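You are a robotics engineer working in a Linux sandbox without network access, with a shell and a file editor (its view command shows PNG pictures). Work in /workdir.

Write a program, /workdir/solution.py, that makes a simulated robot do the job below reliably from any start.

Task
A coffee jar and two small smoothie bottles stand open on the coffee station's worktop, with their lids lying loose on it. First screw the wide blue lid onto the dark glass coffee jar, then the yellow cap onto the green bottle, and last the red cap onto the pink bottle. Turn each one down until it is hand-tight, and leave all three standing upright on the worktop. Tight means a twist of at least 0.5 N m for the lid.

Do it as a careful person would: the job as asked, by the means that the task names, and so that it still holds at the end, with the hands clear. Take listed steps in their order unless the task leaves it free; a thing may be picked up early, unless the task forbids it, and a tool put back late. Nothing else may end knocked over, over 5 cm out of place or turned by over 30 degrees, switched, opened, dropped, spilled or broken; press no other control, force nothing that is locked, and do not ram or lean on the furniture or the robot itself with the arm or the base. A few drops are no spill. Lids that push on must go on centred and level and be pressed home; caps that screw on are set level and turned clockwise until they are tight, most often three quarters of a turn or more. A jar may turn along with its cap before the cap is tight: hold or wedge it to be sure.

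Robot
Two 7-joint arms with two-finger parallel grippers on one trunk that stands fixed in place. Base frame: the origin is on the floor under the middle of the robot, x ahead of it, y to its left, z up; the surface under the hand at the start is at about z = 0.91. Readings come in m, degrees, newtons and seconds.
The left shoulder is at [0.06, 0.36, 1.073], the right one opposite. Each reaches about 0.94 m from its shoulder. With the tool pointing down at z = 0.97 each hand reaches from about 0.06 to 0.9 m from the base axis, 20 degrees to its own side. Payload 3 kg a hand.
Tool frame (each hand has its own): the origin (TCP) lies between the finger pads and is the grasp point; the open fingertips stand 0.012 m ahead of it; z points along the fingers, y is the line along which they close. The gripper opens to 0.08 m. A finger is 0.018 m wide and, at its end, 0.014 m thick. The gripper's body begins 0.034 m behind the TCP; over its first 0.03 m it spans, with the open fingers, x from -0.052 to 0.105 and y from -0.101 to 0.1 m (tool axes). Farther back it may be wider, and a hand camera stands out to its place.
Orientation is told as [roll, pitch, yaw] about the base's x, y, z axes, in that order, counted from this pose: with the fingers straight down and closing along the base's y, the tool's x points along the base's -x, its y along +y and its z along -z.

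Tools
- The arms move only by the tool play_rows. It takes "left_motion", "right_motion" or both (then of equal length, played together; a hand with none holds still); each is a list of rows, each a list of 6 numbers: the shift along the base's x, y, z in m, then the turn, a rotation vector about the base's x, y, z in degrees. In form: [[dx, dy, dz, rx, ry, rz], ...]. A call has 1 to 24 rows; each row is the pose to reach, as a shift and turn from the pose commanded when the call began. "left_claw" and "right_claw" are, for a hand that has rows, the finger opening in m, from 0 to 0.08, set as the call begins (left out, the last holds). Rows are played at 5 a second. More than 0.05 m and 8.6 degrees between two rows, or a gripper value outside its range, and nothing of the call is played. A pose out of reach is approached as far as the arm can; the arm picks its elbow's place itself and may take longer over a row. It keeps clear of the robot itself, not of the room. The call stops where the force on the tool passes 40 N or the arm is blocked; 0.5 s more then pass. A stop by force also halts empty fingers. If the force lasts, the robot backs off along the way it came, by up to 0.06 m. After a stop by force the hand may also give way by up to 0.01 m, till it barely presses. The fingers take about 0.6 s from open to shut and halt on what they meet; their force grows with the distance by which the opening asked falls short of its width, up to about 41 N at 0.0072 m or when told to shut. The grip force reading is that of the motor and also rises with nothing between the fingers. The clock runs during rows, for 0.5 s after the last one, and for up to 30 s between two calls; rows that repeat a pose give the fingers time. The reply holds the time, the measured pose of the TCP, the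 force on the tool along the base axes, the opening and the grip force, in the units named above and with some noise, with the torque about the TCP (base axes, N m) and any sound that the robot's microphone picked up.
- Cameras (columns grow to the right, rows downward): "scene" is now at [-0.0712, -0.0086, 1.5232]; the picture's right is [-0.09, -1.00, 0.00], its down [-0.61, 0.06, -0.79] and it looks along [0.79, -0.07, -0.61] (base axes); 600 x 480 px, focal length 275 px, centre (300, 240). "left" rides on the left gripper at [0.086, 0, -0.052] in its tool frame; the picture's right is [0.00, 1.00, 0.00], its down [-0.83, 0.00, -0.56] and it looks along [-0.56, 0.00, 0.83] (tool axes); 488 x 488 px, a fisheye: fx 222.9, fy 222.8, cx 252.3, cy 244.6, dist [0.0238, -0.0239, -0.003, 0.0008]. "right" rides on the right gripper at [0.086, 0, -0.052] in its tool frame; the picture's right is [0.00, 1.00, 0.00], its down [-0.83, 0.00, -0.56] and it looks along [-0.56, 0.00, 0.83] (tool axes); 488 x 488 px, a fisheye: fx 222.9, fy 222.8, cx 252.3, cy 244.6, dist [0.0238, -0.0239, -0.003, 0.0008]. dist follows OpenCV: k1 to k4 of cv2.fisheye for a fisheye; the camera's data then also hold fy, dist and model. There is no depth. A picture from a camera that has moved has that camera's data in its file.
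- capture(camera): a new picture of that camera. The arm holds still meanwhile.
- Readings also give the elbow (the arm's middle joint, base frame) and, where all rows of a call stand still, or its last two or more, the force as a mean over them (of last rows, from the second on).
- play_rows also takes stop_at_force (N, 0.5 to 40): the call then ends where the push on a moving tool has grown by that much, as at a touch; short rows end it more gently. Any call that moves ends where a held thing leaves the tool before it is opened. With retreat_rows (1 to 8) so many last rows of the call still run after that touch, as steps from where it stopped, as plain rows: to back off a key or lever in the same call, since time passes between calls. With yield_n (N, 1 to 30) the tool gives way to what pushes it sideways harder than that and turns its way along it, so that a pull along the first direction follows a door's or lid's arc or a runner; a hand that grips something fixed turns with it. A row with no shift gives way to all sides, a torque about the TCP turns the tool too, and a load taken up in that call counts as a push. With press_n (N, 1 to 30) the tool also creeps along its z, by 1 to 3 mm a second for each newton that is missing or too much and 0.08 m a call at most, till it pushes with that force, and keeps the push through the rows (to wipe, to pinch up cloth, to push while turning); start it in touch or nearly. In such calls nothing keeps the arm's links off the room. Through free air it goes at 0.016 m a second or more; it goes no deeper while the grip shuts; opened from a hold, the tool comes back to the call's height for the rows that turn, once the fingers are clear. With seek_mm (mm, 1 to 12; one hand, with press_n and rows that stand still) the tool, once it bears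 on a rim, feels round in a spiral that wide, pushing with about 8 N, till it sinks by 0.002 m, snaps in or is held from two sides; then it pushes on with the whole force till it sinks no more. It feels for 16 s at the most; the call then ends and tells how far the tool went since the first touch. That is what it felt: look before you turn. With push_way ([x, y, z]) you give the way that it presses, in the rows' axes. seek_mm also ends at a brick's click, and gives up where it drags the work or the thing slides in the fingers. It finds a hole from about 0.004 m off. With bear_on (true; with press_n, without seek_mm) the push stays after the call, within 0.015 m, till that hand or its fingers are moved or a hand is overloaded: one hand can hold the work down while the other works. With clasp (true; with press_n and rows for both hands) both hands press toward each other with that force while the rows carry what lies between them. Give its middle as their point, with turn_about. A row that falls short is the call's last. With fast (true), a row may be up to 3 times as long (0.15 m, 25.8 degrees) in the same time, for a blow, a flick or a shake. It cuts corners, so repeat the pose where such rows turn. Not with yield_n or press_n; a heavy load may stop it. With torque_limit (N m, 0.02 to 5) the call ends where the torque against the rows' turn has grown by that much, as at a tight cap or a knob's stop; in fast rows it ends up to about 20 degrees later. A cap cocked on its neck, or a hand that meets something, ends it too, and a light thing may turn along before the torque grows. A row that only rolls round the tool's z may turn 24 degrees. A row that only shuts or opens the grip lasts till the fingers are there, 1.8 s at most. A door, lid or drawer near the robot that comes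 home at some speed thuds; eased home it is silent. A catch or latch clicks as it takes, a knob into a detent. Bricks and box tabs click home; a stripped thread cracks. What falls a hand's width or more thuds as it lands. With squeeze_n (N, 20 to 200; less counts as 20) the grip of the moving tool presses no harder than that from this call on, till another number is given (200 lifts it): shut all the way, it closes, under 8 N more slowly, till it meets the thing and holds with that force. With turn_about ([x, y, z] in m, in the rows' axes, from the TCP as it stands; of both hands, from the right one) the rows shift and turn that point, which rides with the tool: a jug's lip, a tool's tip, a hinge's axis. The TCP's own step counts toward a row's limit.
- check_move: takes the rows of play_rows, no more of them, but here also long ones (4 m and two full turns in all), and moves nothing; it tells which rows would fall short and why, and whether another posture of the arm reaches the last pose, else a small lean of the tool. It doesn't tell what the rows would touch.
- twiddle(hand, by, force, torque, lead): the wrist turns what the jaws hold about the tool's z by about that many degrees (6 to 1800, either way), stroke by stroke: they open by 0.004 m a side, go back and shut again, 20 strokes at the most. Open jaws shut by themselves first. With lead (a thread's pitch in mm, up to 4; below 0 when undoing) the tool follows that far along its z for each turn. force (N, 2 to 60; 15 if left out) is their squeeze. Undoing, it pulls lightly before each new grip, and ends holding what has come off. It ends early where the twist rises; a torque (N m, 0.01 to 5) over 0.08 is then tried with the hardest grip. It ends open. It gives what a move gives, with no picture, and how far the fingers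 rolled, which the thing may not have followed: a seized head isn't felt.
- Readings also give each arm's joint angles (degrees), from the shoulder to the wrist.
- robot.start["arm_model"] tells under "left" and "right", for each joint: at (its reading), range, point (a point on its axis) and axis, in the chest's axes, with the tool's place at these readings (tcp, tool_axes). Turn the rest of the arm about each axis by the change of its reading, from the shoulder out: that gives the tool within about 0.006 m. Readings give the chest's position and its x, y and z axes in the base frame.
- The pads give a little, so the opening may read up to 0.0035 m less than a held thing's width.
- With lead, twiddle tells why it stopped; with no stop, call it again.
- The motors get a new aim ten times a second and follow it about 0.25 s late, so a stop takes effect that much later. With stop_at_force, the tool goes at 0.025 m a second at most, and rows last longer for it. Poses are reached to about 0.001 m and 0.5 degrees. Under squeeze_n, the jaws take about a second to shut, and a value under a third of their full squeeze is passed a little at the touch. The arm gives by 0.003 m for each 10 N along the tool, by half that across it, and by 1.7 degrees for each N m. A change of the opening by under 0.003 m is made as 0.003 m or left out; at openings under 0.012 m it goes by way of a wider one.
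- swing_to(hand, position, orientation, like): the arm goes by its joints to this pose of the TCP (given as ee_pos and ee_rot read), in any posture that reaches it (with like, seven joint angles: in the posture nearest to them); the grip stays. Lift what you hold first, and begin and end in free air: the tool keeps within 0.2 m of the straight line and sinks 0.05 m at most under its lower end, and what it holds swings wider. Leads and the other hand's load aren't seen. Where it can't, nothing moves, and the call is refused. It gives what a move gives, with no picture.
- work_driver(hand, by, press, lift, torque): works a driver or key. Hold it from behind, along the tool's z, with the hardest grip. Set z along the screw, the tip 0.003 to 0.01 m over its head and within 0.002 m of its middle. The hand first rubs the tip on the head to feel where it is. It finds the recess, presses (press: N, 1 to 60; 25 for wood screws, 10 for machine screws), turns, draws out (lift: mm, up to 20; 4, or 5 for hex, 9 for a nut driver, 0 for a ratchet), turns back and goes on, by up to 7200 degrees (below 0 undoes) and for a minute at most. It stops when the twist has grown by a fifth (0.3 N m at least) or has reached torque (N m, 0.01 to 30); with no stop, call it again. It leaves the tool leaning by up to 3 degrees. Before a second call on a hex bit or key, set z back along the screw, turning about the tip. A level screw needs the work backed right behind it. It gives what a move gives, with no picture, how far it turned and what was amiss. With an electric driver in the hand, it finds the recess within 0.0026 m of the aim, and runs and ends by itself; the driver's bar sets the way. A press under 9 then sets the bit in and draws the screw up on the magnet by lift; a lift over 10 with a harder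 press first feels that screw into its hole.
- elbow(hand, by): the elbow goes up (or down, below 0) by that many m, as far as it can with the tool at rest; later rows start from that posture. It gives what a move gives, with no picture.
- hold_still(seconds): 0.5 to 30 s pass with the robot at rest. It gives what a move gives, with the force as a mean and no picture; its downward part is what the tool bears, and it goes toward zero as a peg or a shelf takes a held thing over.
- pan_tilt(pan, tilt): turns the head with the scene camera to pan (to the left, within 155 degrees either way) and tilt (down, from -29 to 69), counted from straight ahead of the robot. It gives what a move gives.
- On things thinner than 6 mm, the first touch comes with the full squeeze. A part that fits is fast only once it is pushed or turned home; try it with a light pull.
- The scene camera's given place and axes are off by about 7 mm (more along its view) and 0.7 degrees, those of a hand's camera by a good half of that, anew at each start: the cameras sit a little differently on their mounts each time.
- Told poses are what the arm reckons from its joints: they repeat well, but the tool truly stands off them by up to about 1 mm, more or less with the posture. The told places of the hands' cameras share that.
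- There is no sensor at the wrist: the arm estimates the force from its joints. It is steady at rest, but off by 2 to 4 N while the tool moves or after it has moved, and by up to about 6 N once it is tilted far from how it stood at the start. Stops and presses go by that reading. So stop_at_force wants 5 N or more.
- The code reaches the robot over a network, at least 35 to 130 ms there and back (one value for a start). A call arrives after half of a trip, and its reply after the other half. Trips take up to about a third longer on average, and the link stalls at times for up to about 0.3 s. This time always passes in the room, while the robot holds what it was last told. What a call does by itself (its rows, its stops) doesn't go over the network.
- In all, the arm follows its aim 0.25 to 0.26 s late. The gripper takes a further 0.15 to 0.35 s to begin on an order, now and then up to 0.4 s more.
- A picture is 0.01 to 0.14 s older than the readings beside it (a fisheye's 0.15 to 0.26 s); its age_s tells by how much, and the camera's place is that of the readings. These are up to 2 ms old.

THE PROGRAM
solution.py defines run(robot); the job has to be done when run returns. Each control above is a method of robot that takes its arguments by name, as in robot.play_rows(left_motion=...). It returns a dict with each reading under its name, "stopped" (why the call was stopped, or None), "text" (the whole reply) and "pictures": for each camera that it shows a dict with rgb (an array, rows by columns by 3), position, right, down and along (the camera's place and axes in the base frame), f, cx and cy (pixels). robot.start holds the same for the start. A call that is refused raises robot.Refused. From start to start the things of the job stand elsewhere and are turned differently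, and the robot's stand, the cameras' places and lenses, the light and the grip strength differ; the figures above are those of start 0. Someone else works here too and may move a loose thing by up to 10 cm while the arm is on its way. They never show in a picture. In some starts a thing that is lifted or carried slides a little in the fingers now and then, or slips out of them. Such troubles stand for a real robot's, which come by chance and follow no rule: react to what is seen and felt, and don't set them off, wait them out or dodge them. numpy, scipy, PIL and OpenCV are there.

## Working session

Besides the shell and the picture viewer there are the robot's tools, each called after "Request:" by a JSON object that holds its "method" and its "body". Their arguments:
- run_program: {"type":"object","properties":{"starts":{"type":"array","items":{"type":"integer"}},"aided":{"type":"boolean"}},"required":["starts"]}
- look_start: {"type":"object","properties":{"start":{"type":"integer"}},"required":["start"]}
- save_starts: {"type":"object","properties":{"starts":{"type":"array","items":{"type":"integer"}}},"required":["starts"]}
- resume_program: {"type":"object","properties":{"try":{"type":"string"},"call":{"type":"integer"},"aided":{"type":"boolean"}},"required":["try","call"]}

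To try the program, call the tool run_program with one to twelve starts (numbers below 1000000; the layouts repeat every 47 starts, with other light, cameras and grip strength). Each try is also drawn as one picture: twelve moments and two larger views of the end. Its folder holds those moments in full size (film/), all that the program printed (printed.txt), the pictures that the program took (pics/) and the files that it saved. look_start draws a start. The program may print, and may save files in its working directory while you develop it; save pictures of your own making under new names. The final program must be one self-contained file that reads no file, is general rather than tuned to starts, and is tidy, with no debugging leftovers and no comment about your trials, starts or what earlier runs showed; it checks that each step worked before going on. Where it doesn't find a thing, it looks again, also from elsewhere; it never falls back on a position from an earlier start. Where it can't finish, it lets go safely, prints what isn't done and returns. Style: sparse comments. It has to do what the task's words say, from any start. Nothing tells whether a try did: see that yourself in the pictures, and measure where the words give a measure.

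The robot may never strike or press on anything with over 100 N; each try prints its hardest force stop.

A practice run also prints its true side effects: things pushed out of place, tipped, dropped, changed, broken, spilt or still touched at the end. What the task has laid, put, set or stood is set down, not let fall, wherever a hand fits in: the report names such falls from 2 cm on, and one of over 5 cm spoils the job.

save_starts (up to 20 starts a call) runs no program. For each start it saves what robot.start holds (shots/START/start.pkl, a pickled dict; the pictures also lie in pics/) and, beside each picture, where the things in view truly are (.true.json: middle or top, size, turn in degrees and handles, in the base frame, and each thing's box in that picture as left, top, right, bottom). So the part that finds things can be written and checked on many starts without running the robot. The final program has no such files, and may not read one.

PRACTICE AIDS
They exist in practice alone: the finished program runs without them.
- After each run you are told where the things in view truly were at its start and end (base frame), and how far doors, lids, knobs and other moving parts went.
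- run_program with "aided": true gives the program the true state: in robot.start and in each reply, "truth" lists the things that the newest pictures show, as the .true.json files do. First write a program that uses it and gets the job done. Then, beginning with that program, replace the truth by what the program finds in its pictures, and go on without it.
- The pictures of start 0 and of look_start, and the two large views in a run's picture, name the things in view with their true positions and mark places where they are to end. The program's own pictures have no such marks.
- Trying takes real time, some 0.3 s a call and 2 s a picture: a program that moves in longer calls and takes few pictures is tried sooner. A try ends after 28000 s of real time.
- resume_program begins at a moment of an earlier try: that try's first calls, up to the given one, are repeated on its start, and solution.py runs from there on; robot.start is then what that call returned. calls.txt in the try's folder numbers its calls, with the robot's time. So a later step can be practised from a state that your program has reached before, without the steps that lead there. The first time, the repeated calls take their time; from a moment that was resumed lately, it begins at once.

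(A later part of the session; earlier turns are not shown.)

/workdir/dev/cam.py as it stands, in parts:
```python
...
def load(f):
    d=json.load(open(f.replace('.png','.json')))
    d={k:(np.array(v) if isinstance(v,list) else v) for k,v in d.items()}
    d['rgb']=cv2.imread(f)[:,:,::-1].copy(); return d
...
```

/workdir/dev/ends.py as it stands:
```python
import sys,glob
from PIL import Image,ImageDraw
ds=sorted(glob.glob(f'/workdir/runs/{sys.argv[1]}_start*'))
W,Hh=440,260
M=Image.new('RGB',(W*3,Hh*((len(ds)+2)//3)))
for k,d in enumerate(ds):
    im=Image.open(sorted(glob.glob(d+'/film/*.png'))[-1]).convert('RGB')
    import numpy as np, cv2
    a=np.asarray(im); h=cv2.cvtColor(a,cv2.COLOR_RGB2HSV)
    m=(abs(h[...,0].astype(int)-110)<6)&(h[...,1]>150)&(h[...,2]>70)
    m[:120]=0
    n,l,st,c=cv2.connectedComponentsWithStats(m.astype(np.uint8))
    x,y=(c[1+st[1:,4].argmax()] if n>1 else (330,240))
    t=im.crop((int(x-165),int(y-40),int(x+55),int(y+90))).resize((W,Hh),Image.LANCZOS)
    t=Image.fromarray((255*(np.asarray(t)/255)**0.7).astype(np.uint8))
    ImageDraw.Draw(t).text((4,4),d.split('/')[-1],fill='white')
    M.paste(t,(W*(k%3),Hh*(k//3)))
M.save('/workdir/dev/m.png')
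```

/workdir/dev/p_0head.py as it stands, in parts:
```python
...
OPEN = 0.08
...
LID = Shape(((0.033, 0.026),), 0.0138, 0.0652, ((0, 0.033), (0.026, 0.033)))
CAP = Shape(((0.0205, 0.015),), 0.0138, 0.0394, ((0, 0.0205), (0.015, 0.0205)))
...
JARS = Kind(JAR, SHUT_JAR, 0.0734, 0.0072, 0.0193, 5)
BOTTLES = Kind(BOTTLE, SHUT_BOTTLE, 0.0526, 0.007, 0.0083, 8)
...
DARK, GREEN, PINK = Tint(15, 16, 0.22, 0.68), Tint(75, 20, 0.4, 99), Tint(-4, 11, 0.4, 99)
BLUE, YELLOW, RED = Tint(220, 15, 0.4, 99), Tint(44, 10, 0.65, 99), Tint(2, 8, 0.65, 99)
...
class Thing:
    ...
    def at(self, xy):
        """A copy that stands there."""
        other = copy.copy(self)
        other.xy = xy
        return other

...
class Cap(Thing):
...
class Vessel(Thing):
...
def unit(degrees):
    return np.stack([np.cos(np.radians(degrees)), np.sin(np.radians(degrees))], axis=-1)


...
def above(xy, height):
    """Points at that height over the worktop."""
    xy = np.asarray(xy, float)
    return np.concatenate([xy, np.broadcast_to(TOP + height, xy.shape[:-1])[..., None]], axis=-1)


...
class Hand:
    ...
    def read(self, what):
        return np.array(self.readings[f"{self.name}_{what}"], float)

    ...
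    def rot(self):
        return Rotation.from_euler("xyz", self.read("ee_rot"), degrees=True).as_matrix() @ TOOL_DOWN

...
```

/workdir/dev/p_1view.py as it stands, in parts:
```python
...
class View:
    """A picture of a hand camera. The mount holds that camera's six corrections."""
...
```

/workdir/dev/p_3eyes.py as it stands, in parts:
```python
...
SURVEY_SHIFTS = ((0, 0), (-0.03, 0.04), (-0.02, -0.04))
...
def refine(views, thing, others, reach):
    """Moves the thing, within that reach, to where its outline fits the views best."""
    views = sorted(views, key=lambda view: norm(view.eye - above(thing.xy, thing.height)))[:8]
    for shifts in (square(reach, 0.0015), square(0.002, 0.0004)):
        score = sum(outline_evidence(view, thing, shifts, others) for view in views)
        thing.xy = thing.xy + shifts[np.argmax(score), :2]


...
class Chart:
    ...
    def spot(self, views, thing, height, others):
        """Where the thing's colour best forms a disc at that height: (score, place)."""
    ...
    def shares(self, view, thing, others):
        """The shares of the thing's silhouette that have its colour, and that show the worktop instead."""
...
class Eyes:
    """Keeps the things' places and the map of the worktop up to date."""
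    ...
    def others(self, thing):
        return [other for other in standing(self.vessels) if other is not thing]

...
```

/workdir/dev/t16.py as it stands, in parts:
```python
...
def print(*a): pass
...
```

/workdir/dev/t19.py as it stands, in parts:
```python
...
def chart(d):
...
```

```bash
cd /workdir; cp solution.py dev/final_055.py; python dev/ends.py 055
```

```text
(no output)
```

View /workdir/dev/m.png

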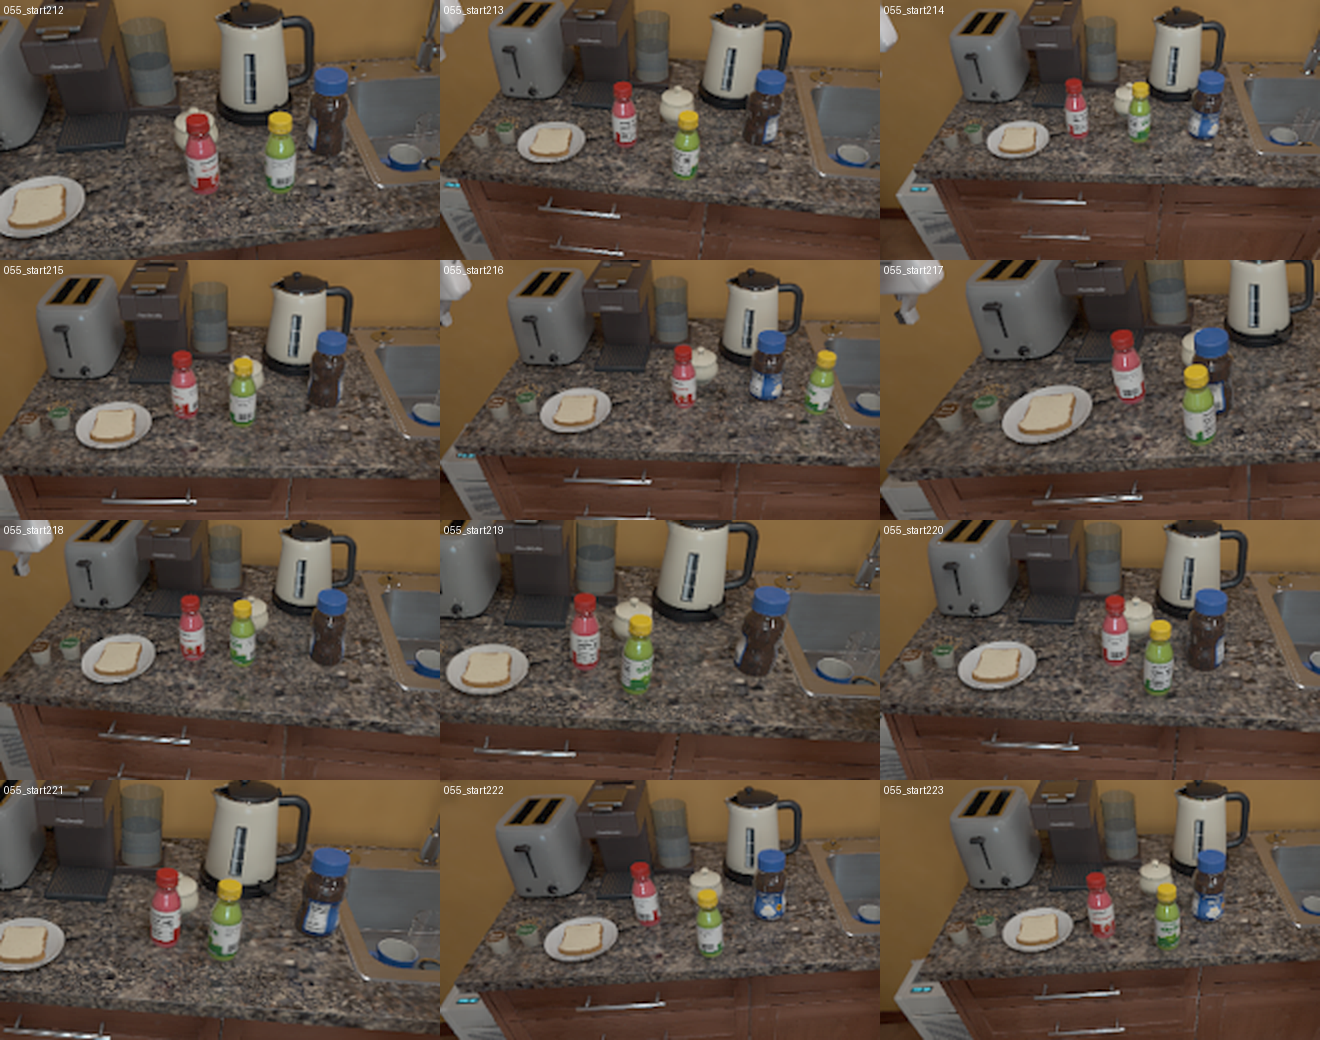

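```bash
cd /workdir; python - <<'E'
import json,glob
for s in (212,217,221):
    print(s)
    fs=sorted(glob.glob(f'runs/055_start{s}/pics/*.json'),key=lambda f:int(f.split('/')[-1].split('_')[0]))
    print(' '.join(f"{f.split('/')[-1][:-5]}({json.load(open(f))['position'][0]:.2f},{json.load(open(f))['position'][1]:.2f},{json.load(open(f))['position'][2]:.2f})" for f in fs[11:22]))
E
```

```text
212
036_right(0.40,-0.06,1.23) 040_right(0.48,-0.27,1.32) 045_left(0.57,0.03,1.17) 076_right(0.56,-0.11,1.17) 106_right(0.68,-0.18,1.13) 110_right(0.68,-0.18,1.18) 115_left(0.58,0.45,1.28) 118_left(0.67,0.30,1.26) 122_left(0.55,0.07,1.24) 125_left(0.37,0.10,1.23) 128_left(0.45,0.31,1.32)
217
036_right(0.40,-0.06,1.23) 040_right(0.48,-0.27,1.32) 045_left(0.60,0.23,1.17) 060_left(0.60,0.23,1.17) 085_left(0.56,0.05,1.17) 102_left(0.56,0.05,1.17) 106_left(0.56,0.05,1.22) 111_left(0.58,0.45,1.28) 114_left(0.68,0.29,1.26) 117_left(0.55,0.07,1.24) 121_left(0.37,0.10,1.23)
221
037_right(0.40,-0.06,1.23) 041_right(0.48,-0.27,1.32) 046_left(0.65,0.06,1.17) 074_left(0.62,-0.05,1.16) 077_left(0.62,-0.05,1.21) 083_left(0.58,0.45,1.28) 087_left(0.67,0.29,1.26) 090_left(0.55,0.07,1.24) 094_left(0.37,0.10,1.23) 097_left(0.45,0.31,1.32) 102_right(0.58,-0.45,1.28)
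```

```bash
cd /workdir; python - <<'E'
from PIL import Image, ImageDraw
import numpy as np, json, sys
sys.path.insert(0,'/workdir'); import solution as S, cv2
rows=[(212,('106_right','110_right'),(0.765,-0.232)),(217,('102_left','106_left'),(0.647,0.048)),(221,('074_left','077_left'),(0.828,-0.267))]
M=Image.new('RGB',(440*3,440*2))
for c,(s,ns,xy) in enumerate(rows):
    for r,n in enumerate(ns):
        im=Image.open(f'runs/055_start{s}/pics/{n}.png').convert('RGB'); j=json.load(open(f'runs/055_start{s}/pics/{n}.json'))
        im=Image.fromarray((255*(np.asarray(im)/255)**0.65).astype(np.uint8)); d=ImageDraw.Draw(im)
        R=np.array([j['right'],j['down'],j['along']])
        for h,rad in ((0,0.035),(0.163,0.03)):
            p=(S.above(np.array(xy)+rad*S.unit(np.arange(0,360,15)),h)-j['position'])@R.T
            rr=np.hypot(p[:,0],p[:,1]); a=np.arctan2(rr,p[:,2]); a=a*np.polyval([*j['dist'][::-1],1],a*a)
            for u,v in zip(j['cx']+j['f']*a*p[:,0]/rr,j['cy']+j['fy']*a*p[:,1]/rr): d.ellipse((u-1,v-1,u+1,v+1),fill='cyan')
        M.paste(im.resize((440,440)),(440*c,440*r))
M.save('dev/m.png')
E
rm -rf __pycache__
```

```text
(no output)
```

View /workdir/dev/m.png

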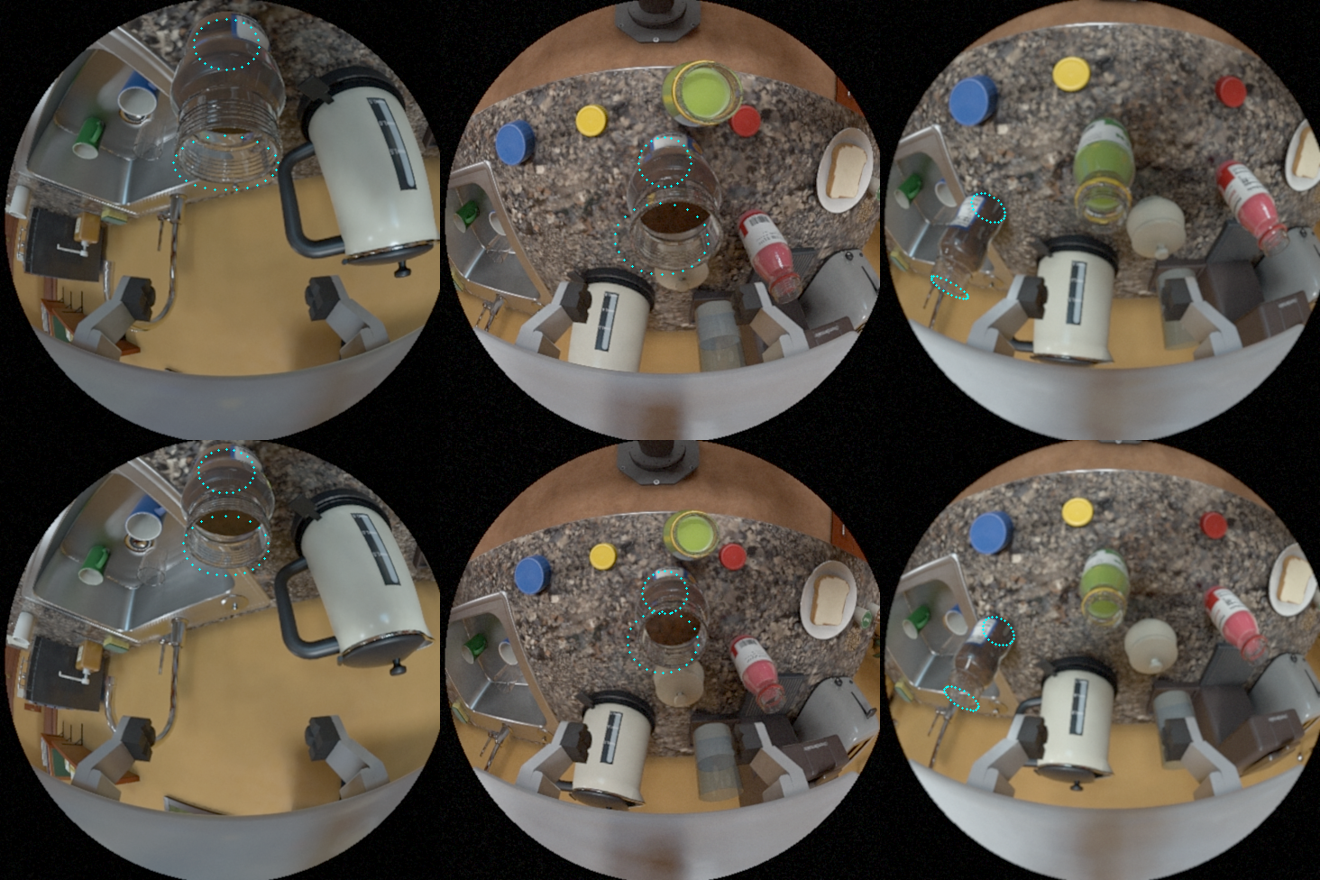

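```bash
cd /workdir; cat > dev/t24.py <<'E'
import sys,json,glob,os
from PIL import Image
src=''.join(open(f'/workdir/dev/{p}.py').read() for p in ['p_0head','p_1view','p_2plan','p_3eyes','p_4job'])
exec(''.join(l for l in src.splitlines(True) if not l.rstrip().endswith('#D')))
class FH:
    gripping=False; width=OPEN
    def __init__(s,j):
        C=np.array([j['right'],j['down'],j['along']]); T=np.array([[0,1,0],[-0.8275,0,-0.5614],[-0.5614,0,0.8275]])
        s.rot=C.T@T; s.pos=np.array(j['position'])-s.rot@[0.086,0,-0.052]
def load(d):
    fs=sorted(glob.glob(d+'/pics/*_left.json')+glob.glob(d+'/pics/*_right.json'),key=lambda f:int(os.path.basename(f).split('_')[0]))
    mounts={'left':np.zeros(6),'right':np.zeros(6)}; out=[]
    class Lazy:
        def __getitem__(s,k):
            if isinstance(k,slice): return [s[i] for i in range(*k.indices(len(fs)))]
            f=fs[k]; j=json.load(open(f)); j['rgb']=np.asarray(Image.open(f[:-5]+'.png').convert('RGB')); j['position']=np.array(j['position'])
            return View(j,mounts[os.path.basename(f)[:-5].split('_')[1]],FH(j))
    return Lazy(),mounts,[os.path.basename(f)[:-5] for f in fs]
def vessels(): return [Vessel("coffee jar", JARS, DARK, Cap("blue lid", LID, BLUE)),Vessel("green bottle", BOTTLES, GREEN, Cap("yellow cap", CAP, YELLOW)),Vessel("pink bottle", BOTTLES, PINK, Cap("red cap", CAP, RED))]
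def survey(views,mounts,cal=True):
    E=Eyes.__new__(Eyes); E.vessels=vessels(); E.hands=[]; E.first=views; E.shifts=itertools.cycle(SURVEY_SHIFTS); E.mounts=mounts; E.chart=None if cal else 1; E.missed={}
    E.survey(); return E
if __name__=='__main__':
    for s,xy,k in ((212,(0.765,-0.232),15),(217,(0.647,0.048),16),(221,(0.828,-0.267),14)):
        V,mounts,names=load(f'/workdir/runs/055_start{s}')
        E=survey(V[:12],mounts); jar=E.vessels[0]
        print(s,names[0],names[11],'jar err mm',(1000*(jar.xy-xy)).round(1), 'spot', E.chart.spot(V[:12],jar,0.075,E.vessels[1:]))
        for i in (k,k+1):
            v=V[i]; seen=jar.at(jar.xy); refine([v],seen,E.others(jar),0.036)
            print('  ',names[i],(1000*(seen.xy-xy)).round(1),E.chart.shares(v,seen,E.others(jar)),E.chart.shares(v,jar,[]),'true',E.chart.shares(v,jar.at(np.array(xy)),[]))
        E=survey(V[k+2:k+12],mounts,False); print('   second',names[k+2],(1000*(E.vessels[0].xy-xy)).round(1))
E
python dev/t24.py
```

```text
212 000_left 040_right jar err mm [-1.6  1.6] spot (np.float32(0.66446483), array([ 0.772, -0.232]))
   110_right [-0.5  2. ] (np.float32(0.03493743), np.float64(0.003942652329749104)) (np.float32(0.03476593), np.float64(0.005126327352618088)) true (np.float32(0.03487809), np.float64(0.005285013212533031))
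   115_left [21.4  6. ] (np.float32(0.0), np.float64(0.0)) (np.float32(0.0), np.float64(0.0)) true (np.float32(0.0), np.float64(0.0))
   second 118_left [-1.5  1.9]
217 000_left 040_right jar err mm [-0.3  1. ] spot (np.float32(0.7737243), array([0.652, 0.052]))
   106_left [-6.3 11.9] (np.float32(0.34199664), np.float64(0.010341261633919338)) (np.float32(0.29693314), np.float64(0.20596917021974417)) true (np.float32(0.29129183), np.float64(0.22667971298108283))
   111_left [-7.4 11.1] (np.float32(0.18619081), np.float64(0.0)) (np.float32(0.17400625), np.float64(0.0)) true (np.float32(0.17434883), np.float64(0.0))
   second 114_left [-7.9 13.7]
221 000_left 041_right jar err mm [-1.9  2.1] spot (np.float32(0.46791726), array([ 0.84, -0.26]))
   077_left [-2.7  2.9] (np.float32(0.22178598), np.float64(0.4119106699751861)) (np.float32(0.22165555), np.float64(0.39847715736040606)) true (np.float32(0.22050111), np.float64(0.3333333333333333))
   083_left [  4.9 -28. ] (np.float32(0.57274354), np.float64(0.0)) (np.float32(0.543168), np.float64(0.0)) true (np.float32(0.5400274), np.float64(0.0))
   second 087_left [-0.8  2.3]
```

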